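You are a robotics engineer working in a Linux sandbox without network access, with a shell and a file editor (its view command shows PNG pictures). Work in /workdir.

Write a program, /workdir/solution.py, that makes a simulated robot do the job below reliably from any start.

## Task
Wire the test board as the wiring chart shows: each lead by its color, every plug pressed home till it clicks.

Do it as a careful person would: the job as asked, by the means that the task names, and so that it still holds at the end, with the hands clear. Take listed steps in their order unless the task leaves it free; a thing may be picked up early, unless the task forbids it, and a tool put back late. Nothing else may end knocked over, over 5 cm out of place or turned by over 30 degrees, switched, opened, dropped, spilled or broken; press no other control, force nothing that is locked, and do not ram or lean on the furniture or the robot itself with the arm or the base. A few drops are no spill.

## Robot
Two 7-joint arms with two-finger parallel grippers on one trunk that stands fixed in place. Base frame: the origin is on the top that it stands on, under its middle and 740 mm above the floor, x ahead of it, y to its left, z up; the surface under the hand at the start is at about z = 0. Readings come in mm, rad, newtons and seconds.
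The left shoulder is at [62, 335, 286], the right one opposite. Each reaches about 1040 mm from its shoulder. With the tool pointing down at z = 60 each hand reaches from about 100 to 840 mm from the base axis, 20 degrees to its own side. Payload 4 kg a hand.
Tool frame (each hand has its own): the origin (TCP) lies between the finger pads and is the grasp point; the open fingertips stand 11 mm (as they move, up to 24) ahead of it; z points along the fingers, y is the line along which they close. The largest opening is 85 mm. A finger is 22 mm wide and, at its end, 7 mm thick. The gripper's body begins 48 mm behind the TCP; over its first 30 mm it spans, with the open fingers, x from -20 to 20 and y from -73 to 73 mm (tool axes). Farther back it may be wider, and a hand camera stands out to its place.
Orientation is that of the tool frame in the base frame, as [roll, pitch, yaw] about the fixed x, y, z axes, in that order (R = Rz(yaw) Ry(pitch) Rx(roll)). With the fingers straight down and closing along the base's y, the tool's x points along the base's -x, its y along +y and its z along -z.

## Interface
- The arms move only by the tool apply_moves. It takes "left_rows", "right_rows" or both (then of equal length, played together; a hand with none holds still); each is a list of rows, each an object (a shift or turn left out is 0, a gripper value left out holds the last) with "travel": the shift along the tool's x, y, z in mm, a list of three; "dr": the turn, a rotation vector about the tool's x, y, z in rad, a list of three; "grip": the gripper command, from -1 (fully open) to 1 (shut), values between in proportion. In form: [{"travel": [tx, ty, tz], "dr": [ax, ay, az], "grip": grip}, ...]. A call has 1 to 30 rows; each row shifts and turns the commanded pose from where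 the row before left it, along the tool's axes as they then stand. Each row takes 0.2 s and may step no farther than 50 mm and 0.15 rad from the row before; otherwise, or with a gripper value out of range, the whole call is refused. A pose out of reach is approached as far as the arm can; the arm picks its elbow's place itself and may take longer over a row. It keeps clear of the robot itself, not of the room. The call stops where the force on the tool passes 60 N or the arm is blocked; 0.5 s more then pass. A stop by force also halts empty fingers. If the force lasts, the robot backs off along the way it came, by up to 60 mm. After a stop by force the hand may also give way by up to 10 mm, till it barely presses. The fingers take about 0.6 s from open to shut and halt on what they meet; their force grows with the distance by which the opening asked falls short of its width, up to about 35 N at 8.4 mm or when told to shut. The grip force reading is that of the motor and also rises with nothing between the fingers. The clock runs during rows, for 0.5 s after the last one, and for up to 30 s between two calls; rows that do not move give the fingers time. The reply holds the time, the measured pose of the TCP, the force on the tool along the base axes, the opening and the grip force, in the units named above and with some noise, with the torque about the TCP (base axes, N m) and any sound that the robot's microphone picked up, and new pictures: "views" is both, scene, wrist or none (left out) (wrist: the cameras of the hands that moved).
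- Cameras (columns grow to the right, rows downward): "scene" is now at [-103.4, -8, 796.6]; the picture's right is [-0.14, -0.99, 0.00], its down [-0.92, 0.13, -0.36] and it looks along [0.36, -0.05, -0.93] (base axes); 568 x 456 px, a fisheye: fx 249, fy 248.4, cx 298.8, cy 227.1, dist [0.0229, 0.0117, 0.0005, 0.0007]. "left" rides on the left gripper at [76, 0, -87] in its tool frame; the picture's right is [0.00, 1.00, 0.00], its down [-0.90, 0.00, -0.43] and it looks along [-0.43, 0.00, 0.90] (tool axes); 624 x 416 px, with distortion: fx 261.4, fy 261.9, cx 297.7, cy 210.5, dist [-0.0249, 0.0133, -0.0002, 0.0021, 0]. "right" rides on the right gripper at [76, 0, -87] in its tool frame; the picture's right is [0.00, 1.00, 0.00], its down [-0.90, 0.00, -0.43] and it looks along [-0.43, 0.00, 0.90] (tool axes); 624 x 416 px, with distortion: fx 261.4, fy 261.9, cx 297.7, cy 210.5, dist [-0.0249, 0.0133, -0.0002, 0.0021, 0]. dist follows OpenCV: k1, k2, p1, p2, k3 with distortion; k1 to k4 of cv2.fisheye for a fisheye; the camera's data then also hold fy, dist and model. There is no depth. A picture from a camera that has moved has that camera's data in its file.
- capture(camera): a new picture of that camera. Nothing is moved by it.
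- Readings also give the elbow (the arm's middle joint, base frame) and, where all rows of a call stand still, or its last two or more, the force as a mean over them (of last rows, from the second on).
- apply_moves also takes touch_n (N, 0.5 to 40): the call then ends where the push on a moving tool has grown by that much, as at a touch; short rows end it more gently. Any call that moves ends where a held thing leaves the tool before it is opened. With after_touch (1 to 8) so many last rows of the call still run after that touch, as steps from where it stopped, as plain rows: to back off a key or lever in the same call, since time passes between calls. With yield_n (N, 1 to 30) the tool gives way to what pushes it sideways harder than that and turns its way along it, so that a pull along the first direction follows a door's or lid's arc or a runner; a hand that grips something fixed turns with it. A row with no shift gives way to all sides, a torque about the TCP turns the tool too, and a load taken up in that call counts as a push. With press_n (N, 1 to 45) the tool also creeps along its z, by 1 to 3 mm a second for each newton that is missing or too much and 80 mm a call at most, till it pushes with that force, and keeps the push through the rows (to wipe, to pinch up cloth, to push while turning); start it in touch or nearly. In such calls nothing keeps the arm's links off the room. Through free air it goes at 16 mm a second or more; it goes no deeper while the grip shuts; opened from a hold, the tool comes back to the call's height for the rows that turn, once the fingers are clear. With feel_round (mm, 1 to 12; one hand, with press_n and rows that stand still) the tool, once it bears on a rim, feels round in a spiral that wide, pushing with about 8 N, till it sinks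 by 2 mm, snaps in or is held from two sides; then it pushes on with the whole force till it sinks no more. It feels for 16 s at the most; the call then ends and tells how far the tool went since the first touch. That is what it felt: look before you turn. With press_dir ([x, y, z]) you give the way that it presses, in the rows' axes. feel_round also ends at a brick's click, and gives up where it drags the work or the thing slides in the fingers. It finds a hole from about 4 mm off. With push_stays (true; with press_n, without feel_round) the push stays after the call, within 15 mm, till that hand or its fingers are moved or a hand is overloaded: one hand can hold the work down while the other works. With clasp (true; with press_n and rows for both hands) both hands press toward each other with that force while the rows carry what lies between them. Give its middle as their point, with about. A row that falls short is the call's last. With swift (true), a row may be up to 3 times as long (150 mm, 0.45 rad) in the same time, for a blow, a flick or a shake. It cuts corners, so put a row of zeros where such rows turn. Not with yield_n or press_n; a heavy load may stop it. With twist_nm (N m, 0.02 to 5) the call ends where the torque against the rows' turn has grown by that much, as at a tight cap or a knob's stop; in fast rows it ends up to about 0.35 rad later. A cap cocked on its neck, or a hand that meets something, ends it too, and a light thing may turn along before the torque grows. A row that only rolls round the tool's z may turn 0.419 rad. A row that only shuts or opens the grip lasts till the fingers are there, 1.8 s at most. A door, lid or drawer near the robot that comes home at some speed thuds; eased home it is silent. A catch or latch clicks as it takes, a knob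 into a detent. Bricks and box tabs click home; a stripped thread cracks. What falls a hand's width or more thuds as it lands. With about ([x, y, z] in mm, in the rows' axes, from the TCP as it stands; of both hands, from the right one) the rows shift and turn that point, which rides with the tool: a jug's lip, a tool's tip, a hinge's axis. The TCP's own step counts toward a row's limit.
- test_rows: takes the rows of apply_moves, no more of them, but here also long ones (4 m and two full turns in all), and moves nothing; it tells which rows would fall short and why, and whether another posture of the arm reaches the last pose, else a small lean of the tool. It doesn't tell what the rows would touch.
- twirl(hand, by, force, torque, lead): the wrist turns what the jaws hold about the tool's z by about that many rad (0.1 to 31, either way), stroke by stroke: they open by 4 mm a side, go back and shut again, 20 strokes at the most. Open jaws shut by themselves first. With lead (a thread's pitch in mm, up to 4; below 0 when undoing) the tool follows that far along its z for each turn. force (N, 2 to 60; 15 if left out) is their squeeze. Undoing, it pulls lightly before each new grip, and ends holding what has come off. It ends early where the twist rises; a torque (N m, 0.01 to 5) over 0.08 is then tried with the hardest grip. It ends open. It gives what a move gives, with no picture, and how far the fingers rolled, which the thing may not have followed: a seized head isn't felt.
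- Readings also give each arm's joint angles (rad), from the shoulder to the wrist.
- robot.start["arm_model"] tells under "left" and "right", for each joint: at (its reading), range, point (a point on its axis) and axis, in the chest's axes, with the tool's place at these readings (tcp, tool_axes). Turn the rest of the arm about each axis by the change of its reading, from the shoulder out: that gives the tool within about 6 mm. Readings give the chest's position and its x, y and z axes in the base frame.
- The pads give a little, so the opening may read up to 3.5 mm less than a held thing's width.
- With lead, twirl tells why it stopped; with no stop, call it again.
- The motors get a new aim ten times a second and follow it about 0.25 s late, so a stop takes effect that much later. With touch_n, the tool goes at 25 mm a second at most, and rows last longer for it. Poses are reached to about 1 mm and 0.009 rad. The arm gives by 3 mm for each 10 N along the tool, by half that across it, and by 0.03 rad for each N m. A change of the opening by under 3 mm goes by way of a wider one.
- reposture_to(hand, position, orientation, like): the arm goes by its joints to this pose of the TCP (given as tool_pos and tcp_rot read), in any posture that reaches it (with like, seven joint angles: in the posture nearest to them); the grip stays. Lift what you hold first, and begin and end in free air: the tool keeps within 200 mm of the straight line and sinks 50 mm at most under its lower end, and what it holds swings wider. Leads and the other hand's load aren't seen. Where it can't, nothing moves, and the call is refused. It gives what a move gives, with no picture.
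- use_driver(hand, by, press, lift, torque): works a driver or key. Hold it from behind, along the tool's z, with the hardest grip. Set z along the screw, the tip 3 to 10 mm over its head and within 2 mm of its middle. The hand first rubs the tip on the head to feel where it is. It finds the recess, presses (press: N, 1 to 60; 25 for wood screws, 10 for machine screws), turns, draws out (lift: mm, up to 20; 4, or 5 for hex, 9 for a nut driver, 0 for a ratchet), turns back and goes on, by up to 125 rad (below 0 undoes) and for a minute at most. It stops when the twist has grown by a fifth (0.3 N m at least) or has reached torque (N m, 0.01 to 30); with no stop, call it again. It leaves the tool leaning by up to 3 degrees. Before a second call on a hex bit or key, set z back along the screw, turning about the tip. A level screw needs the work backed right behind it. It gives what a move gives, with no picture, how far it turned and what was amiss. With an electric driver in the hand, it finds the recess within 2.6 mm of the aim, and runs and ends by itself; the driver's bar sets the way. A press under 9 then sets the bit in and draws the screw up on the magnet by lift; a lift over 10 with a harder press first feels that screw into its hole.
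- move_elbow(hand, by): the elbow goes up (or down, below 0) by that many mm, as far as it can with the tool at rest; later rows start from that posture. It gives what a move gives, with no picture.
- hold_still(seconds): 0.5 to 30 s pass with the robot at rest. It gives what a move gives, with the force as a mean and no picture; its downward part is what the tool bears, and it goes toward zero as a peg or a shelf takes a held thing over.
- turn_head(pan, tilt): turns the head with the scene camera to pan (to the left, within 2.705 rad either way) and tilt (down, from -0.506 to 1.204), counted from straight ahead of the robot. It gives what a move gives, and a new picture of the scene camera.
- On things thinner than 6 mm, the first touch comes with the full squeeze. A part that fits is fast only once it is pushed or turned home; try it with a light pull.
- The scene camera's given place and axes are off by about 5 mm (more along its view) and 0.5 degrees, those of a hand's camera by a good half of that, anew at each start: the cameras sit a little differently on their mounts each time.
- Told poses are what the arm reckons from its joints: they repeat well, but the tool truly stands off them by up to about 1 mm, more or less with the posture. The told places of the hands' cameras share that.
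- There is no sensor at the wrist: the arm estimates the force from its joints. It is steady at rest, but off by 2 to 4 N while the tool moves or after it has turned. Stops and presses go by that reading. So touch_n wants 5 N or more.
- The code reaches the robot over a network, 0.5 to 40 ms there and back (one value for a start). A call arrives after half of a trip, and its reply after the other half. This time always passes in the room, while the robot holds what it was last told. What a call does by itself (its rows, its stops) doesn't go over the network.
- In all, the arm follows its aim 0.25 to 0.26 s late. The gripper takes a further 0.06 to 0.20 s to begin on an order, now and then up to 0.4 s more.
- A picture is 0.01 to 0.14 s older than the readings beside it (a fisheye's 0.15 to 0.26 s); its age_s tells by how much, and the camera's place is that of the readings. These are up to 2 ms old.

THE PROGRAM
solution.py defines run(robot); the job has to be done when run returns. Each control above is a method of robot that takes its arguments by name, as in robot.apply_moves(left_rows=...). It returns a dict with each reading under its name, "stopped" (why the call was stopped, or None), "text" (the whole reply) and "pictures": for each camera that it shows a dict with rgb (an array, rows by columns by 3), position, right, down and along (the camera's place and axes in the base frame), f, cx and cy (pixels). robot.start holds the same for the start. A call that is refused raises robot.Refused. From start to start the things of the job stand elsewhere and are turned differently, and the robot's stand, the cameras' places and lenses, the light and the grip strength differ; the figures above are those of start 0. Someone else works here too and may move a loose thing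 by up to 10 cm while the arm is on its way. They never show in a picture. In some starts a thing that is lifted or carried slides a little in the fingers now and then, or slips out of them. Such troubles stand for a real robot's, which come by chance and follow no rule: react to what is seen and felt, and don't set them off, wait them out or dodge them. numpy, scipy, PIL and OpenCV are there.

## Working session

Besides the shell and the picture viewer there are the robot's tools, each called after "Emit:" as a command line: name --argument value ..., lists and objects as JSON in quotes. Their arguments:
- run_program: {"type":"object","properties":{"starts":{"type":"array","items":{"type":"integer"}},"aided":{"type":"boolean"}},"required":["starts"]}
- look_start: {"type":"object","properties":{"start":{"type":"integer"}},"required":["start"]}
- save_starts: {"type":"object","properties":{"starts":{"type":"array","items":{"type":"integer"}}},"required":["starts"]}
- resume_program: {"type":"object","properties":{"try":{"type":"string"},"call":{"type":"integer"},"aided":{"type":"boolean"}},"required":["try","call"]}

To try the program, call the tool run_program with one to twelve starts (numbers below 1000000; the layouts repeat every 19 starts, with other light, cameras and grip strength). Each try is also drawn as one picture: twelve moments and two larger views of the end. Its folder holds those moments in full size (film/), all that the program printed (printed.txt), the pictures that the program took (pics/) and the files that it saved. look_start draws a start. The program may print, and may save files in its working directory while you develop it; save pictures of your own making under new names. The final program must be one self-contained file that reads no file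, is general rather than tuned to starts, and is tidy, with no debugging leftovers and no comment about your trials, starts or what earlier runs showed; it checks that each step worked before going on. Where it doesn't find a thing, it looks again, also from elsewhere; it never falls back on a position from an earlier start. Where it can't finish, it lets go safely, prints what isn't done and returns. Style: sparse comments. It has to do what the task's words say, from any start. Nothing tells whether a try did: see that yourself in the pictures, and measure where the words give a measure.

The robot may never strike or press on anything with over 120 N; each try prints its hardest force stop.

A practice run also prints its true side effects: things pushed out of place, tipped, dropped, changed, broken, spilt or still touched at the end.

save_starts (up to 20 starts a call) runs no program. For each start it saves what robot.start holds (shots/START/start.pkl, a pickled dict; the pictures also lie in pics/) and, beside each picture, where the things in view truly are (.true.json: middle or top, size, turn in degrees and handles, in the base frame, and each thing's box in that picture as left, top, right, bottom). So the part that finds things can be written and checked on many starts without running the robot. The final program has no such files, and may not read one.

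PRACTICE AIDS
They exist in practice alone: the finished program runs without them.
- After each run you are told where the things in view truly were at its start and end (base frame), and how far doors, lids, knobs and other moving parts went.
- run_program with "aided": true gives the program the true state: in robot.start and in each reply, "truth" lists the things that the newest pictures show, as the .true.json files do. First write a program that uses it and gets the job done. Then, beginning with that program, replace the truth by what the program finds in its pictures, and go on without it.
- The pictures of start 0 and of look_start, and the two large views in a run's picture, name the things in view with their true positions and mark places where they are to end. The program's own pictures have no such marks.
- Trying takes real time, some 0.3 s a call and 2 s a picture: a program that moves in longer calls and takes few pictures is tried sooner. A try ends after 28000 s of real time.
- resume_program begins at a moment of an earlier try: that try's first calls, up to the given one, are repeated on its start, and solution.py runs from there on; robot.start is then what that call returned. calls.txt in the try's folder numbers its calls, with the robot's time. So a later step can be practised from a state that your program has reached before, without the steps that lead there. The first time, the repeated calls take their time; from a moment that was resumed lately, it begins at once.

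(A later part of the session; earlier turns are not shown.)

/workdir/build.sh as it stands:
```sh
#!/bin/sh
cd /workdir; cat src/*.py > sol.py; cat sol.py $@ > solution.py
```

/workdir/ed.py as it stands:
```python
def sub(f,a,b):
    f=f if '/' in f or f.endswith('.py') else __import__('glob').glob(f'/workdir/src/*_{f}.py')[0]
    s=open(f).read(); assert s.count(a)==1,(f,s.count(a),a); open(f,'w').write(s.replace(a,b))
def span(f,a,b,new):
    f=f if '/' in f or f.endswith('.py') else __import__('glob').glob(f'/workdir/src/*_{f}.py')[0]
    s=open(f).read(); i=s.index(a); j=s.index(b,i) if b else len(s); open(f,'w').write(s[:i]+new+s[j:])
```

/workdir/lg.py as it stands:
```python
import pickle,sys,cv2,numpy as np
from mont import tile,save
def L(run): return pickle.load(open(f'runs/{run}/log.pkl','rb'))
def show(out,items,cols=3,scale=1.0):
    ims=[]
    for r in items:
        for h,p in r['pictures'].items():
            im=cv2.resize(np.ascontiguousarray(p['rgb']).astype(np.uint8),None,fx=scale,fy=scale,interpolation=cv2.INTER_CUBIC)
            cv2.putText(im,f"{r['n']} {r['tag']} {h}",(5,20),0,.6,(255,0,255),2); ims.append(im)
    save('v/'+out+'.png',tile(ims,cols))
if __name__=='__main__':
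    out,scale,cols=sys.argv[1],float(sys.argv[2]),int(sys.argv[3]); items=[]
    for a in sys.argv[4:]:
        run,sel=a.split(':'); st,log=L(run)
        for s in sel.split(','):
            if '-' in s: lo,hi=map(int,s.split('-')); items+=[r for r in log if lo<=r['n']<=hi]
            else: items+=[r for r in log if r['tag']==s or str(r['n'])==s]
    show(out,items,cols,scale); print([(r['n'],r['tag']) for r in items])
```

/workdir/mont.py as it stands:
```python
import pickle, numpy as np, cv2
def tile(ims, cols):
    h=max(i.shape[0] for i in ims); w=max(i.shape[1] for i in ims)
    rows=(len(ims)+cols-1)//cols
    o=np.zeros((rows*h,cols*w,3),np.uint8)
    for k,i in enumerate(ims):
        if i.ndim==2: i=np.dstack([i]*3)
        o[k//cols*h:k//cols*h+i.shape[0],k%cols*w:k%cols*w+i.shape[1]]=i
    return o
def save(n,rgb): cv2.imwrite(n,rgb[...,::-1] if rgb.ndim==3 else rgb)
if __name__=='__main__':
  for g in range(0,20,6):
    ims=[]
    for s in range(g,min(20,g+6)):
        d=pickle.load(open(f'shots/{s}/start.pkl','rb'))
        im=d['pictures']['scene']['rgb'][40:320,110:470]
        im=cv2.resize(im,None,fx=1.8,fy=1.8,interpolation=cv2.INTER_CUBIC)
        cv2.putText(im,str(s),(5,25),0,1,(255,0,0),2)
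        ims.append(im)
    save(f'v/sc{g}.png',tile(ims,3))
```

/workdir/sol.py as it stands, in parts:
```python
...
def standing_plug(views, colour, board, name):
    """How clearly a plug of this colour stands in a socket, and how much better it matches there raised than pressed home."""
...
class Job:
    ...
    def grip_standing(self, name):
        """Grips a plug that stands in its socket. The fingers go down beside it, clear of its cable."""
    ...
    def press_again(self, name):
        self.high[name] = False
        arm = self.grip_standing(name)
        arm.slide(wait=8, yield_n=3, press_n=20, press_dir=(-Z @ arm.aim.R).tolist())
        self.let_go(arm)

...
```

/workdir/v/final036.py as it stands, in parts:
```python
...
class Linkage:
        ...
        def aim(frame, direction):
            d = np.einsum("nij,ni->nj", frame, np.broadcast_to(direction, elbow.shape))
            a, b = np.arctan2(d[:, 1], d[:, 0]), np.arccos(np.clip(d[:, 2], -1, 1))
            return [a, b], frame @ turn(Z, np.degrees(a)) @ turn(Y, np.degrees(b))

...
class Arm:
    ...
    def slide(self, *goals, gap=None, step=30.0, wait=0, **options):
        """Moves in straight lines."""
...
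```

```bash
cd /workdir; grep -v '^---' runs/050_start311/printed.txt | cut -c1-200
```

```text
[1257 #27] search green [[328.0, -253.0, 7.0]]
[1261 #29] inspect r green []
[1267 #31] inspect r green []
[1273 #34] inspect r green ['0.40 [304.5 -18.2  51.1] h51 [ 0.3 -0.2  0.9]']
The green lead: no loose plug of it is to be seen.
[1284 #40] review BATTERY 0.87 -0.016
[1284 #40] review POWER 0.74 0.051
[1294 #46] review POWER* 0.75 -0.181
[1294 #46] review PORT 2 0.69 0.236
[1303 #52] review PORT 2* 0.65 0.013
[1303 #52] review LEFT MOTOR 0.76 -0.080
[1303 #52] review PORT 3 0.90 -0.037
[1303 #52] review RIGHT MOTOR 0.81 -0.066
[1303 #52] review INTAKE MOTOR 0.56 -0.024
[1303 #52] review PORT 5 0.83 -0.094
[1303 #52] review BUMP SWITCH 0.76 -0.434
[1303 #52] review PORT 8 0.62 -0.272
[1303 #52] END 10 cpu 11 ['snap', 'snap', 'snap', 'snap', 'snap', 'snap', 'snap', 'snap', 'snap', 'snap']
[10, set(), 10, 0, 0]
```

```bash
cd /workdir && python3 - <<'E'
from ed import sub
sub('job','second, raised[name] = standing_plug(','second, higher = standing_plug(')
sub('job','''name + "*", second, raised[name])
                    score = max(score, second)''','''name + "*", second, higher)
                    score, raised[name] = max(score, second), raised[name] / 2 + higher''')
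E
python3 resume.py 044_start311 621 "job.link.sounds='snap '*10; room.seated['PORT 3']='green'; job.wire()"
```

```text
(no output)
```

Emit:
resume_program --try "044_start311" --call 621 --aided true

```text
start 311: the program ran to its end; ended at 1272 s after 41 calls; force stops 0; side effects: none; picture: runs/051_start311/film.png
truly, at the start (base frame, mm): red lead middle [268.0, -340.0, 3.0]; red plug middle [167.0, -286.0, 7.0], turned -105.0 degrees; red plug middle [155.0, -327.0, 7.0], turned -107.0 degrees; yellow lead middle [234.0, 198.0, 3.0]; yellow plug middle [142.0, 229.0, 7.0], turned -126.0 degrees; yellow plug middle [117.0, 195.0, 7.0], turned -126.0 degrees; green lead middle [366.0, -311.0, 3.0]; green plug middle [268.0, -248.0, 7.0], turned -114.0 degrees; green plug middle [255.0, -288.0, 7.0], turned -112.0 degrees; blue lead middle [391.0, 325.0, 3.0]; blue plug middle [285.0, 370.0, 7.0], turned -103.0 degrees; blue plug middle [276.0, 329.0, 7.0], turned -103.0 degrees; white lead middle [410.0, -393.0, 3.0]; white plug middle [296.0, -411.0, 7.0], turned -70.0 degrees; white plug middle [310.0, -451.0, 7.0], turned -70.0 degrees; wiring chart middle [615.0, -119.0, 133.0], turned -93.0 degrees
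truly, at the end (base frame, mm): red lead middle [427.0, -84.0, 70.0]; red plug middle [324.0, -84.0, 54.0], turned -150.0 degrees; red plug middle [432.0, -58.0, 56.0], turned -91.0 degrees; yellow lead middle [373.0, 57.0, 83.0]; yellow plug middle [315.0, 117.0, 56.0], turned -90.0 degrees; yellow plug middle [302.0, 9.0, 53.0], turned 90.0 degrees; green lead middle [305.0, -87.0, 78.0]; green plug middle [302.0, -23.0, 53.0], turned 90.0 degrees; green plug middle [315.0, -183.0, 56.0], turned -90.0 degrees; blue lead middle [439.0, 48.0, 78.0]; blue plug middle [355.0, 40.0, 53.0], turned -90.0 degrees; white lead middle [333.0, -127.0, 99.0]; white plug middle [420.0, -170.0, 49.0], turned -90.0 degrees; white plug middle [355.0, -53.0, 53.0], turned 91.0 degrees; wiring chart middle [615.0, -119.0, 133.0], turned -93.0 degrees; green gear middle [240.0, 550.0, 6.0], turned 46.0 degrees
--------------------------------------------------------------------------------------------------------------------------------------------------------------------------------------------------------------------------------------------------------------------------------------------------------------------------------------------------------------------------------------------------------------------------------------------------------------------------------------------------------------------------------------------------------------------------------------------------------------------------------------------------------------------------------------------------------------------------------------------------------------------------------------------------------------------------------------------------------------------------------------------------------------------------------------------------------------------------------------------------------------------------------------------------------------------------------------------------------------------------------------------------------------------------------------------------------------------------------------------------------------------------------------------------------------------------------------------------------------------------------------------------------------------------------------------------------------------------------------------------------------------------------------------------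---------------------------------------------------------------------------------------------------------------------------------------------------------------------------------------------------------------------------------------------------------------------------------------------------------------------------------------------------------------------------------------------------------------------------------------------------------------------------------------------------------------------------------------------------------------------------------------------------------------------------------------------------------------------------------------------------------------------------------------------------------------------------------------------------------------------------------------------------------------------------------------------------------------------------------------------------------------------------------------------------------------------------
[10, set(), 10, 0, 0]
```

```bash
cd /workdir; grep -v '^---' runs/051_start311/printed.txt | cut -c1-200
```

```text
[1210 #6] review BATTERY 0.92 -0.118
[1210 #6] review POWER 0.75 -0.016
[1210 #6] review LEFT MOTOR 0.77 -0.035
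[1210 #6] review PORT 2 0.67 0.050
[1223 #13] review PORT 2* 0.58 0.005
[1223 #13] review RIGHT MOTOR 0.89 -0.175
[1223 #13] review PORT 3 0.85 -0.063
[1223 #13] review INTAKE MOTOR 0.78 -0.104
[1223 #13] review PORT 5 0.82 -0.130
[1223 #13] review BUMP SWITCH 0.70 -0.261
[1223 #13] review PORT 8 0.83 -0.343
[1261 #34] review BATTERY 0.87 -0.030
[1261 #34] review POWER 0.49 0.054
[1271 #40] review POWER* 0.35 -0.026
[1271 #40] review LEFT MOTOR 0.77 -0.087
[1271 #40] review PORT 2 0.84 -0.019
[1271 #40] review RIGHT MOTOR 0.83 -0.095
[1271 #40] review PORT 3 0.76 -0.041
[1271 #40] review INTAKE MOTOR 0.55 -0.021
[1271 #40] review PORT 5 0.85 -0.096
[1271 #40] review BUMP SWITCH 0.77 -0.403
[1271 #40] review PORT 8 0.74 -0.367
[1271 #40] END 10 cpu 4 ['snap', 'snap', 'snap', 'snap', 'snap', 'snap', 'snap', 'snap', 'snap', 'snap']
[10, set(), 10, 0, 0]
```

```bash
cd /workdir && python3 - <<'E'
from ed import sub
sub('job','elif raised[name] > 0.03:','elif raised[name] > 0.015:')
sub('job','''        self.high[name] = False
        arm = self.grip_standing(name)
        arm.slide(wait=8, yield_n=3, press_n=20, press_dir=(-Z @ arm.aim.R).tolist())
''','''        arm = self.grip_standing(name)
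        arm.slide(wait=8, yield_n=3, press_n=20, press_dir=(-Z @ arm.aim.R).tolist())
        self.high[name] = False
''')
sub('job','''                return self.press_again(name)
''','''                self.setbacks[colour] += 3
                self.press_again(name)
                return
''')
E
python3 final.py && cp solution.py v/final052.py && rm -rf v/src052 && cp -r src v/src052; diff v/final036.py solution.py | grep '^>' | cut -c1-170; grep -n '#' solution.py | cut -c1-170; grep -c 'open(\|pickle\|import os' solution.py; grep -n 'open(' solution.py | head -3; grep -n 'ImageFont' solution.py
```

```text
1964 lines; longest 141
>     """How clearly a plug of this colour stands in a socket, and how much better it matches there raised than pressed home."""
>     return score.max(), score[proud > 3].max() - score[proud < 3].max()
>     def look_at(self, target, distance, earlier=(), leans=(-12, 12, 36)):
>         for farther, yaw, lean in product((0, 50, 120), range(0, 360, 20), leans):
>         start = Pose(self.pose.p, self.aim.R)
>         if start.gap(self.aim)[0] > 1.5:  # easing off a push would feel like a pull
>             self.slide(start)
>     socket, ways = arm.board(SOCKETS[name]), []
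>         home = hold.upright_at(socket - 2 * hold.prong[0] * Z, yaw)
>         if name in ROUND_SOCKETS:  # the cable should drop beside the housing, not curl up on top of it
>             costs = costs + max(0, 28 - arm.room.distance(socket + 45 * turn(Z, [yaw])[..., 0])[0]) / 6
>             ways.append((yaw, options, costs + max(0, 6 - leeway) ** 2 / 8 + arm.winding(home)))
>         self.proud = set()  # sockets in which a plug stands that has come unlatched
>         self.high = {}  # sockets whose plug only looks raised: true until it has been pressed again
>         arm.reach(arc[0], gap=arm.gap - 80 / np.clip(arm.reading("grip_force"), 24, 44), wait=2)  # loose enough for the plug to turn
>         gives = np.linspace(0.25, 0.08, len(arc)) * max(hold.slant - 52, 0)  # the arm gives way more to a plug that lies flatter
>         arm.slide(*(pose.shifted(-by * unit(back)) for pose, by in zip(arc, gives)))
>     def hover(self, arm, name, hold, yaws=None, tried=()):
>         """Goes above a socket and gives the hand's yaw there, if possible one unlike those tried."""
>         def cost(way):
>             return chain(arm, arm.q, [way]) + 4 * sum((way[0] - old + 45) % 360 < 90 for old in tried)
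> 
>         yaw, *postures = min(ways, key=cost)
>     def insert(self, arm, name, aside, tried):
>         yaw, hover = self.hover(arm, name, arm.hold, tried=tried), arm.aim
>         tried.append(yaw)
>             if self.press(arm, arm.hold.upright_at(socket - depth * Z, yaw), firmly=len(tried) > 3):
>     def press(self, arm, home, firmly):
>         """Pushes the plug down and feels for the socket; true once it has clicked. A light push doesn't crush a cable under it."""
>         push = {"press_n": 20 if firmly else 17, "press_dir": (-Z @ home.R).tolist()}
>             arm.slide(wait=8, **push)
>         if not clicked() and arm.pose.p[2] > home.p[2] - 3 and (firmly or not entered()):
>         for angle in (4, -8, 12, -16, 8) if firmly else (0,):
>                 arm.slide(Pose(tip - R @ hold.tip, R), step=0.5, wait=3, **push)
>             arm.slide(wait=5, yield_n=3, **dict(push, press_n=20))
>         taken, colour, socket, tried = arm.hold, arm.hold.colour, self.room.socket(name) * (1, 1, 0), []
>         for attempt, aside in enumerate((0 * X, 0 * X, 14 * X, 16 * Y, 0 * X)):
>             if attempt in (2, 4):
>                 arm.hold = taken.swivelled(max(taken.slant, arm.hold.slant, 40))
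>             if self.insert(arm, name, aside, tried):
>     def grip_standing(self, name):
>         """Grips a plug that stands in its socket. The fingers go down beside it, clear of its cable."""
>         finally:
>         return arm
> 
>     def press_again(self, name):
>         arm = self.grip_standing(name)
>         arm.slide(wait=8, yield_n=3, press_n=20, press_dir=(-Z @ arm.aim.R).tolist())
>         self.high[name] = False
>         self.let_go(arm)
> 
>     def draw_out(self, name):
>         arm = self.grip_standing(name)
>         start = arm.aim
>         arm.lift(start.p[2] + 15, 38)
>         del self.room.seated[name]
>         arm.lift(self.room.above(start, SOCKET_HOVER).p[2])
>         def looks(places, distance, **options):
>                     taken.append(arm.look_at(place, distance, taken, **options))
>         seated, raised = self.room.seated, {}
>                 score, raised[name] = standing_plug(views, colour, arm.board, name)
>                 if name in seated and (score < 0.3 or raised[name] > -0.015):
>                     oblique = looks([self.room.socket(name) + 12 * Z] * 3, 260, leans=(-28, 48))
>                     second, higher = standing_plug(oblique if oblique[1:] else oblique + views, colour, arm.board, name)
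>                     score, raised[name] = max(score, second), raised[name] / 2 + higher
>         for name in sorted(raised.keys() & seated.keys() - self.proud, key=lambda name: -raised[name]):
>             if raised[name] > 0 and surplus() > 0:
>                 self.proud.add(name)
>             elif raised[name] > 0.015:
>                 self.high.setdefault(name, True)
>         return [name for name in self.wiring[colour] if name in self.proud or self.high.get(name) or name not in self.room.seated]
>         for name in standing:
>             if self.high.get(name):
>                 self.setbacks[colour] += 3
>                 self.press_again(name)
>                 return
16:PILLARS = [((60, y, 0), (60, y, 286), 55) for y in (-330, 330)]  # the arms' feet: two ends and a radius
18:# The board's parts, from its middle: x away from the robot, y to the left, z above the table.
30:HOUSINGS = [  # middle, size, height of the top; the last one is the bump switch with its button
35:# The chart, from the middle of its lower edge: y to the left, z up its face.
41:# A plug's frame: the origin in the middle of its body, x toward its tip, y across its width.
51:SHUT = 1.5  # the opening of an idle hand, so that no cable gets between its fingers
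120:FAULTS = (Trouble, Lost, ValueError, IndexError, cv2.error)  # the last three: nothing usable in a picture
123:# ---------------------------------------------------------------- arms and obstacles
314:# ---------------------------------------------------------------- pictures
325:        unclipped = 3 * rgb.max(2, keepdims=True) - 2 * rgb.mean(2, keepdims=True)  # a guess for overexposed channels
564:# ---------------------------------------------------------------- the chart
667:# ---------------------------------------------------------------- plugs
915:# ---------------------------------------------------------------- moving
947:        self.rest = self.rods()  # where this arm waits while the other one moves
949:        self.hold = self.tether = None  # the plug in the fingers, and where the other end of its lead is
950:        self.busy = False  # from opening the fingers for a lead until they have let go of it
1193:        if start.gap(self.aim)[0] > 1.5:  # easing off a push would feel like a pull
1214:# ---------------------------------------------------------------- planning a plug's way
1289:        if name in ROUND_SOCKETS:  # the cable should drop beside the housing, not curl up on top of it
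1402:# ---------------------------------------------------------------- the job
1412:        self.streak = dict.fromkeys(COLOURS, 0)  # setbacks since a lead's last click
1413:        self.seats = {}  # the hand's yaw and the kind of grip with which a plug went into each socket
1414:        self.proud = set()  # sockets in which a plug stands that has come unlatched
1415:        self.high = {}  # sockets whose plug only looks raised: true until it has been pressed again
1416:        self.above = {colour: set() for colour in COLOURS}  # leads seen to lie on each lead
1417:        self.misses, self.pinches = [], []  # where grasps failed, and where leads were towed from
1705:        arm.reach(arc[0], gap=arm.gap - 80 / np.clip(arm.reading("grip_force"), 24, 44), wait=2)  # loose enough for the plug to turn
1706:        gives = np.linspace(0.25, 0.08, len(arc)) * max(hold.slant - 52, 0)  # the arm gives way more to a plug that lies flatter
1771:            arm.slide(gap=19, wait=1)  # a fresh grip lets a skewed plug right itself
5
1200:    def open(self, gap):
1586:        arm.open(gap)
1646:        arm.open(gap)
7:from PIL import Image, ImageDraw, ImageFont
617:    ImageDraw.Draw(page).text((8, 4), text, 255, ImageFont.load_default(60), stroke_width=2)
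```

Emit:
run_program --starts '[437,438,439,440,441,442,443,444,445,446,447,448]' --aided false

```text
start 437: the program ran to its end; ended at 1077 s after 550 calls; force stops 0; side effects: none; picture: runs/052_start437/film.png
truly, at the start (base frame, mm): red lead middle [346.0, -381.0, 3.0]; yellow lead middle [353.0, 284.0, 3.0]; yellow plug middle [242.0, 256.0, 7.0], turned -65.0 degrees; yellow plug middle [259.0, 217.0, 7.0], turned -65.0 degrees; green lead middle [245.0, -233.0, 3.0]; green plug middle [161.0, -152.0, 7.0], turned -96.0 degrees; green plug middle [157.0, -194.0, 7.0], turned -96.0 degrees; blue lead middle [240.0, 205.0, 9.0]; blue plug middle [133.0, 246.0, 7.0], turned -99.0 degrees; blue plug middle [127.0, 204.0, 7.0], turned -99.0 degrees; white lead middle [248.0, -389.0, 4.0]; wiring chart middle [612.0, -21.0, 133.0], turned -87.0 degrees; lift motor middle [325.0, 430.0, 17.0], turned -86.0 degrees
truly, at the end (base frame, mm): red lead middle [397.0, -129.0, 97.0]; red plug middle [324.0, -84.0, 55.0], turned -150.0 degrees; yellow lead middle [244.0, 91.0, 94.0]; yellow plug middle [302.0, 10.0, 53.0], turned 90.0 degrees; yellow plug middle [315.0, 117.0, 56.0], turned 90.0 degrees; green lead middle [358.0, -83.0, 96.0]; green plug middle [315.0, -183.0, 56.0], turned 90.0 degrees; green plug middle [302.0, -22.0, 53.0], turned 90.0 degrees; blue lead middle [437.0, 59.0, 98.0]; blue plug middle [420.0, 117.0, 56.0], turned -90.0 degrees; blue plug middle [355.0, 40.0, 53.0], turned 90.0 degrees; white lead middle [385.0, -98.0, 76.0]; white plug middle [355.0, -53.0, 53.0], turned 90.0 degrees; green gear middle [240.0, 550.0, 6.0], turned 46.0 degrees; brass pinion middle [320.0, 560.0, 12.0],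 turned 29.0 degrees; black pinion middle [320.0, 500.0, 6.0], turned 80.0 degrees
The white lead: the fingers met something above the plug.
The white lead: its plug had to be moved to where a hand can take it.
All leads are wired as the chart shows.

start 438: the program ran to its end; ended at 1054 s after 539 calls; force stops 0; side effects: none; picture: runs/052_start438/film.png
truly, at the start (base frame, mm): red lead middle [469.0, -347.0, 3.0]; red plug middle [357.0, -324.0, 7.0], turned -91.0 degrees; red plug middle [357.0, -366.0, 7.0], turned -91.0 degrees; yellow lead middle [281.0, 112.0, 36.0]; yellow plug middle [189.0, 182.0, 7.0], turned -116.0 degrees; yellow plug middle [205.0, 154.0, 7.0], turned -121.0 degrees; green lead middle [303.0, -240.0, 3.0]; green plug middle [192.0, -217.0, 7.0], turned -60.0 degrees; green plug middle [213.0, -253.0, 7.0], turned -60.0 degrees; blue lead middle [280.0, 256.0, 3.0]; blue plug middle [198.0, 337.0, 7.0], turned -124.0 degrees; blue plug middle [175.0, 302.0, 7.0], turned -124.0 degrees; white lead middle [479.0, -429.0, 3.0]; white plug middle [364.0, -424.0, 7.0], turned -82.0 degrees; white plug middle [370.0, -466.0, 7.0], turned -82.0 degrees; wiring chart middle [608.0, -5.0, 133.0], turned -94.0 degrees
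truly, at the end (base frame, mm): red lead middle [404.0, -132.0, 80.0]; red plug middle [324.0, -84.0, 54.0], turned -150.0 degrees; yellow lead middle [322.0, 100.0, 85.0]; yellow plug middle [302.0, 10.0, 53.0], turned 90.0 degrees; yellow plug middle [315.0, 117.0, 56.0], turned 90.0 degrees; green lead middle [354.0, -107.0, 100.0]; green plug middle [301.0, -22.0, 53.0], turned -90.0 degrees; green plug middle [315.0, -183.0, 56.0], turned 90.0 degrees; blue lead middle [338.0, 111.0, 80.0]; blue plug middle [355.0, 40.0, 53.0], turned -90.0 degrees; white lead middle [361.0, -88.0, 68.0]; white plug middle [355.0, -53.0, 53.0], turned 90.0 degrees; green gear middle [240.0, 550.0, 6.0], turned 46.0 degrees; brass pinion middle [320.0, 560.0, 12.0], turned 29.0 degrees; black pinion middle [320.0, 500.0, 6.0], turned 80.0 degrees; red gear middle [240.0, 455.0, 6.0], turned 97.0 degrees
The red lead: the hand has no room at the plug.
All leads are wired as the chart shows.

start 439: the program ran to its end; ended at 1799 s after 884 calls; force stops 0; side effects: none; picture: runs/052_start439/film.png
truly, at the start (base frame, mm): red lead middle [254.0, -300.0, 7.0]; yellow lead middle [441.0, 242.0, 3.0]; yellow plug middle [326.0, 251.0, 7.0], turned -84.0 degrees; yellow plug middle [330.0, 209.0, 7.0], turned -84.0 degrees; green lead middle [359.0, -252.0, 3.0]; green plug middle [242.0, -265.0, 7.0], turned -55.0 degrees; green plug middle [266.0, -299.0, 7.0], turned -55.0 degrees; blue lead middle [305.0, 267.0, 3.0]; blue plug middle [235.0, 250.0, 7.0], turned -119.0 degrees; blue plug middle [214.0, 213.0, 7.0], turned -119.0 degrees; white lead middle [248.0, -419.0, 3.0]; wiring chart middle [591.0, -142.0, 133.0], turned -98.0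 degrees
truly, at the end (base frame, mm): red lead middle [390.0, -128.0, 93.0]; red plug middle [324.0, -84.0, 54.0], turned -150.0 degrees; red plug middle [432.0, -57.0, 56.0], turned -179.0 degrees; yellow lead middle [350.0, 44.0, 70.0]; yellow plug middle [315.0, 117.0, 56.0], turned -89.0 degrees; yellow plug middle [302.0, 9.0, 53.0], turned 90.0 degrees; green lead middle [262.0, -102.0, 66.0]; green plug middle [302.0, -22.0, 53.0], turned 90.0 degrees; green plug middle [315.0, -183.0, 56.0], turned 91.0 degrees; blue lead middle [433.0, 46.0, 87.0]; blue plug middle [420.0, 117.0, 56.0], turned 90.0 degrees; blue plug middle [355.0, 40.0, 53.0], turned 91.0 degrees; white lead middle [338.0, -144.0, 86.0]; white plug middle [420.0, -170.0, 49.0], turned 90.0 degrees; white plug middle [355.0, -52.0, 53.0], turned -90.0 degrees; green gear middle [240.0, 550.0, 6.0], turned 46.0 degrees
The blue lead: the fingers met something above the plug.
The blue lead: the fingers met something above the plug.
The blue lead: its plug had to be moved to where a hand can take it.
The yellow lead: its plug had to be moved to where a hand can take it.
The green lead: the plug slipped out of the fingers.
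The green lead: its plug had to be moved to where a hand can take it.
The blue lead: its plug had to be moved to where a hand can take it.
The blue lead: its plug had to be moved to where a hand can take it.
All leads are wired as the chart shows.

start 440: the program ran to its end; ended at 1197 s after 586 calls; force stops 0; side effects: none; picture: runs/052_start440/film.png
truly, at the start (base frame, mm): red lead middle [284.0, -265.0, 3.0]; red plug middle [178.0, -226.0, 7.0], turned -100.0 degrees; red plug middle [171.0, -267.0, 7.0], turned -100.0 degrees; yellow lead middle [303.0, 198.0, 12.0]; yellow plug middle [197.0, 167.0, 7.0], turned -66.0 degrees; yellow plug middle [214.0, 129.0, 7.0], turned -65.0 degrees; green lead middle [286.0, -209.0, 15.0]; green plug middle [207.0, -131.0, 7.0], turned -84.0 degrees; green plug middle [212.0, -173.0, 7.0], turned -83.0 degrees; blue lead middle [362.0, 266.0, 3.0]; blue plug middle [261.0, 322.0, 7.0], turned -109.0 degrees; blue plug middle [248.0, 282.0, 7.0], turned -109.0 degrees; white lead middle [237.0, -455.0, 3.0]; white plug middle [161.0, -369.0, 7.0], turned -128.0 degrees; wiring chart middle [606.0, 21.0, 133.0], turned -91.0 degrees
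truly, at the end (base frame, mm): red lead middle [401.0, -125.0, 105.0]; red plug middle [324.0, -84.0, 54.0], turned -150.0 degrees; red plug middle [432.0, -58.0, 56.0], turned 180.0 degrees; yellow lead middle [330.0, 69.0, 155.0]; green lead middle [364.0, -91.0, 66.0]; green plug middle [302.0, -22.0, 53.0], turned 90.0 degrees; green plug middle [315.0, -183.0, 56.0], turned 90.0 degrees; blue lead middle [337.0, 106.0, 70.0]; white lead middle [337.0, -133.0, 64.0]; white plug middle [355.0, -53.0, 53.0], turned -90.0 degrees; green gear middle [240.0, 550.0, 6.0], turned 46.0 degrees; brass pinion middle [320.0, 560.0, 12.0], turned 29.0 degrees; black pinion middle [320.0, 500.0, 6.0], turned 80.0 degrees; red gear middle [240.0, 455.0, 6.0], turned 97.0 degrees; lift motor middle [325.0, 430.0, 17.0], turned -86.0 degrees; cover plate middle [410.0, 497.0, 20.0], turned -90.0 degrees
The green lead: the hand has no room at the plug.
The green lead: its plug had to be moved to where a hand can take it.
All leads are wired as the chart shows.

start 441: the program ran to its end; ended at 1082 s after 543 calls; force stops 0; side effects: none; picture: runs/052_start441/film.png
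truly, at the start (base frame, mm): red lead middle [274.0, -160.0, 3.0]; red plug middle [158.0, -156.0, 7.0], turned -67.0 degrees; red plug middle [174.0, -194.0, 7.0], turned -67.0 degrees; yellow lead middle [414.0, 317.0, 3.0]; yellow plug middle [301.0, 339.0, 7.0], turned -90.0 degrees; yellow plug middle [301.0, 297.0, 7.0], turned -90.0 degrees; green lead middle [240.0, -137.0, 5.0]; green plug middle [148.0, -68.0, 7.0], turned -113.0 degrees; green plug middle [131.0, -106.0, 7.0], turned -113.0 degrees; blue lead middle [253.0, 349.0, 3.0]; blue plug middle [140.0, 370.0, 7.0], turned -111.0 degrees; white lead middle [270.0, -377.0, 3.0]; white plug middle [162.0, -337.0, 7.0], turned -100.0 degrees; wiring chart middle [609.0, 88.0, 133.0], turned -86.0 degrees
truly, at the end (base frame, mm): red lead middle [396.0, -28.0, 104.0]; yellow lead middle [314.0, 184.0, 84.0]; yellow plug middle [315.0, 217.0, 56.0], turned -90.0 degrees; yellow plug middle [302.0, 110.0, 53.0], turned -90.0 degrees; green lead middle [257.0, -7.0, 103.0]; blue lead middle [339.0, 218.0, 67.0]; blue plug middle [355.0, 140.0, 53.0], turned -90.0 degrees; white lead middle [339.0, -33.0, 67.0]; white plug middle [355.0, 47.0, 53.0], turned -90.0 degrees; green gear middle [240.0, 650.0, 6.0], turned 46.0 degrees; red gear middle [240.0, 555.0, 6.0], turned 97.0 degrees; brass pinion middle [320.0, 660.0, 12.0], turned 29.0 degrees; black pinion middle [320.0, 600.0, 6.0], turned 80.0 degrees; lift motor middle [325.0, 530.0, 17.0], turned -86.0 degrees; cover plate middle [410.0, 597.0, 20.0], turned -90.0 degrees; plate rest middle [410.0, 595.0, 7.0], turned -90.0 degrees
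The yellow lead: its plug had to be moved to where a hand can take it.
All leads are wired as the chart shows.

start 442: the program ran to its end; ended at 1586 s after 762 calls; force stops 1, the hardest at 60 N; side effects: none; picture: runs/052_start442/film.png
truly, at the start (base frame, mm): red lead middle [464.0, -241.0, 3.0]; red plug middle [349.0, -245.0, 7.0], turned -70.0 degrees; red plug middle [364.0, -285.0, 7.0], turned -70.0 degrees; yellow lead middle [335.0, 278.0, 14.0]; yellow plug middle [243.0, 307.0, 7.0], turned -122.0 degrees; yellow plug middle [220.0, 271.0, 7.0], turned -122.0 degrees; green lead middle [228.0, -101.0, 3.0]; green plug middle [159.0, -32.0, 7.0], turned -71.0 degrees; green plug middle [172.0, -72.0, 7.0], turned -71.0 degrees; blue lead middle [342.0, 430.0, 3.0]; blue plug middle [229.0, 449.0, 7.0], turned -89.0 degrees; blue plug middle [230.0, 407.0, 7.0], turned -89.0 degrees; white lead middle [287.0, -264.0, 3.0]; white plug middle [197.0, -188.0, 7.0], turned -106.0 degrees; white plug middle [185.0, -228.0, 7.0], turned -106.0 degrees; wiring chart middle [580.0, 7.0, 133.0], turned -86.0 degrees
truly, at the end (base frame, mm): red lead middle [404.0, 40.0, 71.0]; red plug middle [324.0, 16.0, 54.0], turned -149.0 degrees; red plug middle [432.0, 43.0, 60.0], turned -173.0 degrees; yellow lead middle [371.0, 144.0, 95.0]; yellow plug middle [302.0, 109.0, 53.0], turned -90.0 degrees; yellow plug middle [315.0, 217.0, 56.0], turned 90.0 degrees; green lead middle [282.0, -30.0, 65.0]; green plug middle [302.0, 78.0, 53.0], turned 90.0 degrees; green plug middle [315.0, -83.0, 56.0], turned -91.0 degrees; blue lead middle [341.0, 221.0, 85.0]; white lead middle [356.0, -51.0, 95.0]; white plug middle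 [355.0, 47.0, 53.0], turned 90.0 degrees; white plug middle [420.0, -70.0, 49.0], turned 90.0 degrees; green gear middle [240.0, 650.0, 6.0], turned 46.0 degrees; red gear middle [240.0, 555.0, 6.0], turned 97.0 degrees; brass pinion middle [320.0, 660.0, 12.0], turned 29.0 degrees
The green lead: its plug had to be moved to where a hand can take it.
The green lead: the hand has no room at the plug.
The green lead: the plug didn't click into PORT 3.
All leads are wired as the chart shows.

start 443: the program ran to its end; ended at 1356 s after 679 calls; force stops 0; side effects: none; picture: runs/052_start443/film.png
truly, at the start (base frame, mm): red lead middle [349.0, -417.0, 3.0]; red plug middle [238.0, -395.0, 7.0], turned -91.0 degrees; red plug middle [237.0, -437.0, 7.0], turned -91.0 degrees; yellow lead middle [339.0, 166.0, 3.0]; yellow plug middle [230.0, 198.0, 7.0], turned -98.0 degrees; yellow plug middle [224.0, 157.0, 7.0], turned -98.0 degrees; green lead middle [148.0, -285.0, 3.0]; green plug middle [125.0, -171.0, 7.0], turned -128.0 degrees; green plug middle [99.0, -204.0, 7.0], turned -128.0 degrees; blue lead middle [155.0, 201.0, 3.0]; blue plug middle [57.0, 201.0, 7.0], turned -105.0 degrees; blue plug middle [46.0, 161.0, 7.0], turned -105.0 degrees; white lead middle [189.0, -462.0, 3.0]; wiring chart middle [517.0, -125.0, 133.0], turned -90.0 degrees
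truly, at the end (base frame, mm): red lead middle [287.0, -176.0, 67.0]; red plug middle [224.0, -134.0, 55.0], turned -150.0 degrees; red plug middle [332.0, -108.0, 56.0], turned 180.0 degrees; yellow lead middle [260.0, -3.0, 99.0]; yellow plug middle [202.0, -40.0, 53.0], turned 89.0 degrees; green lead middle [261.0, -132.0, 115.0]; green plug middle [215.0, -233.0, 56.0], turned 90.0 degrees; green plug middle [202.0, -72.0, 53.0], turned 90.0 degrees; blue lead middle [327.0, 14.0, 61.0]; white lead middle [313.0, -122.0, 99.0]; white plug middle [255.0, -103.0, 53.0], turned -89.0 degrees; white plug middle [320.0, -220.0, 49.0], turned 90.0 degrees; black pinion middle [220.0, 450.0, 6.0], turned 80.0 degrees; cover plate middle [310.0, 447.0, 20.0], turned -90.0 degrees; plate rest middle [310.0, 445.0, 7.0], turned -90.0 degrees; gearbox leaflet middle [509.0, 700.0, 133.0], turned -90.0 degrees
The blue lead: its plug had to be moved to where a hand can take it.
The white lead: its plug had to be moved to where a hand can take it.
The yellow lead: its plug had to be moved to where a hand can take it.
The green lead: its plug had to be moved to where a hand can take it.
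All leads are wired as the chart shows.

start 444: the program ran to its end; ended at 1149 s after 580 calls; force stops 0; side effects: none; picture: runs/052_start444/film.png
truly, at the start (base frame, mm): red lead middle [268.0, -340.0, 3.0]; red plug middle [167.0, -286.0, 7.0], turned -105.0 degrees; red plug middle [155.0, -327.0, 7.0], turned -107.0 degrees; yellow lead middle [234.0, 198.0, 3.0]; yellow plug middle [142.0, 229.0, 7.0], turned -126.0 degrees; yellow plug middle [117.0, 195.0, 7.0], turned -126.0 degrees; green lead middle [366.0, -311.0, 3.0]; green plug middle [268.0, -248.0, 7.0], turned -114.0 degrees; green plug middle [255.0, -288.0, 7.0], turned -112.0 degrees; blue lead middle [391.0, 325.0, 3.0]; blue plug middle [285.0, 370.0, 7.0], turned -103.0 degrees; blue plug middle [276.0, 329.0, 7.0], turned -103.0 degrees; white lead middle [410.0, -393.0, 3.0]; white plug middle [296.0, -411.0, 7.0], turned -70.0 degrees; white plug middle [310.0, -451.0, 7.0], turned -70.0 degrees; wiring chart middle [615.0, -119.0, 133.0], turned -93.0 degrees
truly, at the end (base frame, mm): red lead middle [422.0, -101.0, 68.0]; red plug middle [324.0, -84.0, 54.0], turned -150.0 degrees; yellow lead middle [270.0, 57.0, 75.0]; yellow plug middle [315.0, 117.0, 56.0], turned 89.0 degrees; yellow plug middle [302.0, 10.0, 53.0], turned -90.0 degrees; green lead middle [321.0, -85.0, 85.0]; blue lead middle [350.0, 128.0, 80.0]; white lead middle [336.0, -138.0, 86.0]; white plug middle [420.0, -170.0, 49.0], turned 90.0 degrees; white plug middle [355.0, -53.0, 53.0], turned 89.0 degrees; green gear middle [240.0, 550.0, 6.0], turned 46.0 degrees; brass pinion middle [320.0, 560.0, 12.0], turned 29.0 degrees; black pinion middle [320.0, 500.0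, 6.0], turned 80.0 degrees; red gear middle [240.0, 455.0, 6.0], turned 97.0 degrees; lift motor middle [325.0, 430.0, 17.0], turned -86.0 degrees; cover plate middle [410.0, 497.0, 20.0], turned -90.0 degrees
All leads are wired as the chart shows.

start 445: the program ran to its end; ended at 1114 s after 564 calls; force stops 0; side effects: none; picture: runs/052_start445/film.png
truly, at the start (base frame, mm): red lead middle [449.0, -269.0, 3.0]; red plug middle [336.0, -256.0, 7.0], turned -86.0 degrees; red plug middle [339.0, -298.0, 7.0], turned -86.0 degrees; yellow lead middle [234.0, 291.0, 3.0]; yellow plug middle [134.0, 256.0, 7.0], turned -77.0 degrees; yellow plug middle [144.0, 215.0, 7.0], turned -77.0 degrees; green lead middle [306.0, -234.0, 3.0]; green plug middle [222.0, -155.0, 7.0], turned -123.0 degrees; green plug middle [199.0, -190.0, 7.0], turned -123.0 degrees; blue lead middle [256.0, 462.0, 3.0]; white lead middle [315.0, -308.0, 3.0]; white plug middle [219.0, -258.0, 7.0], turned -65.0 degrees; white plug middle [236.0, -296.0, 7.0], turned -65.0 degrees; wiring chart middle [614.0, 118.0, 133.0], turned -90.0 degrees
truly, at the end (base frame, mm): red lead middle [403.0, 17.0, 75.0]; red plug middle [324.0, 16.0, 54.0], turned -149.0 degrees; red plug middle [432.0, 42.0, 56.0], turned -179.0 degrees; yellow lead middle [370.0, 162.0, 102.0]; yellow plug middle [302.0, 110.0, 53.0], turned -92.0 degrees; yellow plug middle [315.0, 217.0, 56.0], turned 91.0 degrees; green lead middle [335.0, -13.0, 75.0]; blue lead middle [348.0, 226.0, 81.0]; blue plug middle [355.0, 140.0, 53.0], turned -90.0 degrees; blue plug middle [420.0, 217.0, 56.0], turned 90.0 degrees; white lead middle [416.0, 37.0, 82.0]; white plug middle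 [355.0, 47.0, 53.0], turned 90.0 degrees; green gear middle [240.0, 650.0, 6.0], turned 46.0 degrees; red gear middle [240.0, 555.0, 6.0], turned 97.0 degrees; brass pinion middle [320.0, 660.0, 12.0], turned 29.0 degrees; black pinion middle [320.0, 600.0, 6.0], turned 80.0 degrees
The white lead: the fingers met something above the plug.
The white lead: its plug had to be moved to where a hand can take it.
The green lead: the fingers met something above the plug.
All leads are wired as the chart shows.

start 446: the program ran to its end; ended at 1808 s after 903 calls; force stops 0; side effects: none; picture: runs/052_start446/film.png
truly, at the start (base frame, mm): red lead middle [229.0, -326.0, 3.0]; red plug middle [131.0, -274.0, 7.0], turned -69.0 degrees; red plug middle [146.0, -314.0, 7.0], turned -69.0 degrees; yellow lead middle [285.0, 174.0, 3.0]; yellow plug middle [171.0, 191.0, 7.0], turned -88.0 degrees; yellow plug middle [172.0, 149.0, 7.0], turned -88.0 degrees; green lead middle [398.0, -299.0, 3.0]; green plug middle [281.0, -288.0, 7.0], turned -76.0 degrees; green plug middle [291.0, -329.0, 7.0], turned -76.0 degrees; blue lead middle [192.0, 159.0, 5.0]; blue plug middle [76.0, 151.0, 7.0], turned -71.0 degrees; blue plug middle [90.0, 111.0, 7.0], turned -71.0 degrees; white lead middle [268.0, -431.0, 3.0]; wiring chart middle [524.0, -48.0, 133.0], turned -89.0 degrees
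truly, at the end (base frame, mm): red lead middle [336.0, -179.0, 70.0]; red plug middle [274.0, -134.0, 54.0], turned -149.0 degrees; red plug middle [382.0, -108.0, 56.0], turned 0.0 degrees; yellow lead middle [298.0, -10.0, 83.0]; yellow plug middle [252.0, -41.0, 53.0], turned -90.0 degrees; yellow plug middle [265.0, 67.0, 56.0], turned 90.0 degrees; green lead middle [217.0, -159.0, 123.0]; green plug middle [252.0, -72.0, 53.0], turned 90.0 degrees; blue lead middle [368.0, -17.0, 73.0]; blue plug middle [370.0, 67.0, 56.0], turned 90.0 degrees; blue plug middle [305.0, -10.0, 53.0], turned -90.0 degrees; white lead middle [324.0, -146.0, 81.0]; white plug middle [305.0, -103.0, 53.0], turned 90.0 degrees; green gear middle [190.0, 500.0, 6.0], turned 46.0 degrees; brass pinion middle [270.0, 510.0, 12.0], turned 29.0 degrees; black pinion middle [270.0, 450.0, 6.0], turned 80.0 degrees
The red lead: the fingers missed its cable.
The red lead: its plug had to be moved to where a hand can take it.
The red lead: its plug had to be moved to where a hand can take it.
The blue lead: its plug had to be moved to where a hand can take it.
The blue lead: no loose plug of it is to be seen.
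The blue lead: no loose plug of it is to be seen.
The blue lead: the hand has no room at the plug.
The green lead: its plug had to be moved to where a hand can take it.
All leads are wired as the chart shows.

start 447: the program ran to its end; ended at 1044 s after 535 calls; force stops 0; side effects: none; picture: runs/052_start447/film.png
truly, at the start (base frame, mm): red lead middle [449.0, -256.0, 3.0]; red plug middle [336.0, -253.0, 7.0], turned -81.0 degrees; red plug middle [342.0, -294.0, 7.0], turned -81.0 degrees; yellow lead middle [263.0, 305.0, 3.0]; yellow plug middle [163.0, 339.0, 7.0], turned -116.0 degrees; yellow plug middle [145.0, 301.0, 7.0], turned -116.0 degrees; green lead middle [463.0, -141.0, 3.0]; green plug middle [345.0, -145.0, 7.0], turned -60.0 degrees; green plug middle [366.0, -182.0, 7.0], turned -60.0 degrees; blue lead middle [427.0, 482.0, 3.0]; blue plug middle [315.0, 459.0, 7.0], turned -68.0 degrees; blue plug middle [331.0, 420.0, 7.0], turned -68.0 degrees; white lead middle [248.0, -256.0, 3.0]; white plug middle [137.0, -217.0, 7.0], turned -89.0 degrees; white plug middle [138.0, -259.0, 7.0], turned -89.0 degrees; wiring chart middle [587.0, 157.0, 133.0], turned -94.0 degrees
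truly, at the end (base frame, mm): red lead middle [396.0, -29.0, 77.0]; red plug middle [324.0, 16.0, 54.0], turned -150.0 degrees; yellow lead middle [260.0, 154.0, 59.0]; yellow plug middle [315.0, 217.0, 56.0], turned 90.0 degrees; yellow plug middle [302.0, 109.0, 53.0], turned 90.0 degrees; green lead middle [277.0, -20.0, 122.0]; blue lead middle [416.0, 166.0, 150.0]; blue plug middle [355.0, 140.0, 53.0], turned -90.0 degrees; white lead middle [390.0, -12.0, 148.0]; white plug middle [355.0, 47.0, 53.0], turned -89.0 degrees; green gear middle [240.0, 650.0, 6.0], turned 46.0 degrees; red gear middle [240.0, 555.0, 6.0], turned 97.0 degrees; brass pinion middle [320.0, 660.0, 12.0], turned 29.0 degrees; black pinion middle [320.0, 600.0, 6.0], turned 80.0 degrees; lift motor middle [325.0, 530.0, 17.0], turned -86.0 degrees; cover plate middle [410.0, 597.0, 20.0], turned -90.0 degrees
The green lead: the fingers didn't close on the plug's sides.
All leads are wired as the chart shows.

start 448: the program ran to its end; ended at 1024 s after 518 calls; force stops 0; side effects: none; picture: runs/052_start448/film.png
truly, at the start (base frame, mm): red lead middle [352.0, -317.0, 3.0]; red plug middle [244.0, -282.0, 7.0], turned -98.0 degrees; red plug middle [239.0, -324.0, 7.0], turned -98.0 degrees; yellow lead middle [499.0, 326.0, 3.0]; yellow plug middle [385.0, 307.0, 7.0], turned -70.0 degrees; yellow plug middle [399.0, 268.0, 7.0], turned -70.0 degrees; green lead middle [303.0, -195.0, 3.0]; green plug middle [187.0, -203.0, 7.0], turned -50.0 degrees; green plug middle [213.0, -235.0, 7.0], turned -50.0 degrees; blue lead middle [490.0, 387.0, 3.0]; blue plug middle [375.0, 391.0, 7.0], turned -82.0 degrees; blue plug middle [381.0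, 350.0, 7.0], turned -82.0 degrees; white lead middle [258.0, -401.0, 3.0]; white plug middle [145.0, -379.0, 7.0], turned -91.0 degrees; wiring chart middle [608.0, -27.0, 133.0], turned -89.0 degrees
truly, at the end (base frame, mm): red lead middle [402.0, -74.0, 78.0]; red plug middle [324.0, -34.0, 54.0], turned -150.0 degrees; red plug middle [432.0, -8.0, 56.0], turned -91.0 degrees; yellow lead middle [364.0, 108.0, 124.0]; yellow plug middle [302.0, 60.0, 53.0], turned -90.0 degrees; yellow plug middle [315.0, 167.0, 56.0], turned -90.0 degrees; green lead middle [358.0, -51.0, 105.0]; blue lead middle [439.0, 126.0, 105.0]; white lead middle [356.0, -33.0, 79.0]; white plug middle [420.0, -120.0, 49.0], turned 90.0 degrees; white plug middle [356.0, -3.0, 53.0], turned 90.0 degrees; green gear middle [240.0, 600.0, 6.0], turned 46.0 degrees; brass pinion middle [320.0, 610.0, 12.0], turned 29.0 degrees; red gear middle [240.0, 505.0, 6.0], turned 97.0 degrees; black pinion middle [320.0, 550.0, 6.0], turned 80.0 degrees; lift motor middle [325.0, 480.0, 17.0], turned -86.0 degrees
All leads are wired as the chart shows.
```

```bash
cd /workdir && cat ends.py && python3 ends.py 2 '052_*'; ls runs/052_start442/pics | tail -30 | tr '\n' ' '; ls runs/052_start442/film
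```

```text
import sys,glob,json,cv2,numpy as np
from mont import tile,save
import importlib.util
spec=importlib.util.spec_from_file_location('s','v/final030.py'); S=importlib.util.module_from_spec(spec); spec.loader.exec_module(S)
def view(f):
    d=json.load(open(f[:-3]+'json')); d['rgb']=cv2.imread(f)[...,::-1]; return S.View(d),d['rgb']
ims=[]
k=int(sys.argv[1])
for run in sorted(sum((glob.glob(f'runs/{a}') for a in sys.argv[2:]),[])):
    fs=sorted(glob.glob(run+'/pics/*t.png'),key=lambda f:int(f.split('/')[-1].split('_')[0]))
    v,raw=view(fs[-k]); b=S.find_board(v,[0]) or S.Pose((340,0,0))
    x,y=np.mgrid[115:-115:-0.85,210:-210:-0.85]
    px=np.float32(v.project(b(np.stack([x,y,0*x+45],-1))))
    im=cv2.remap(np.ascontiguousarray(raw),px,None,cv2.INTER_CUBIC); cv2.putText(im,run.split('start')[1],(5,20),0,.7,(255,0,255),2); ims.append(im)
save('v/a.png',tile(ims,3))
756_right.json 756_right.png 758_right.json 758_right.png 762_right.json 762_right.png 775_right.json 775_right.png 778_right.json 778_right.png 780_right.json 780_right.png 795_right.json 795_right.png 797_right.json 797_right.png 799_right.json 799_right.png 801_right.json 801_right.png 804_right.json 804_right.png 807_right.json 807_right.png 809_right.json 809_right.png 811_right.json 811_right.png 814_right.json 814_right.png 00_0s.png
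01_35s.png
02_93s.png
03_162s.png
04_230s.png
05_374s.png
06_519s.png
07_792s.png
08_936s.png
09_1104s.png
10_1377s.png
11_1586s.png
```

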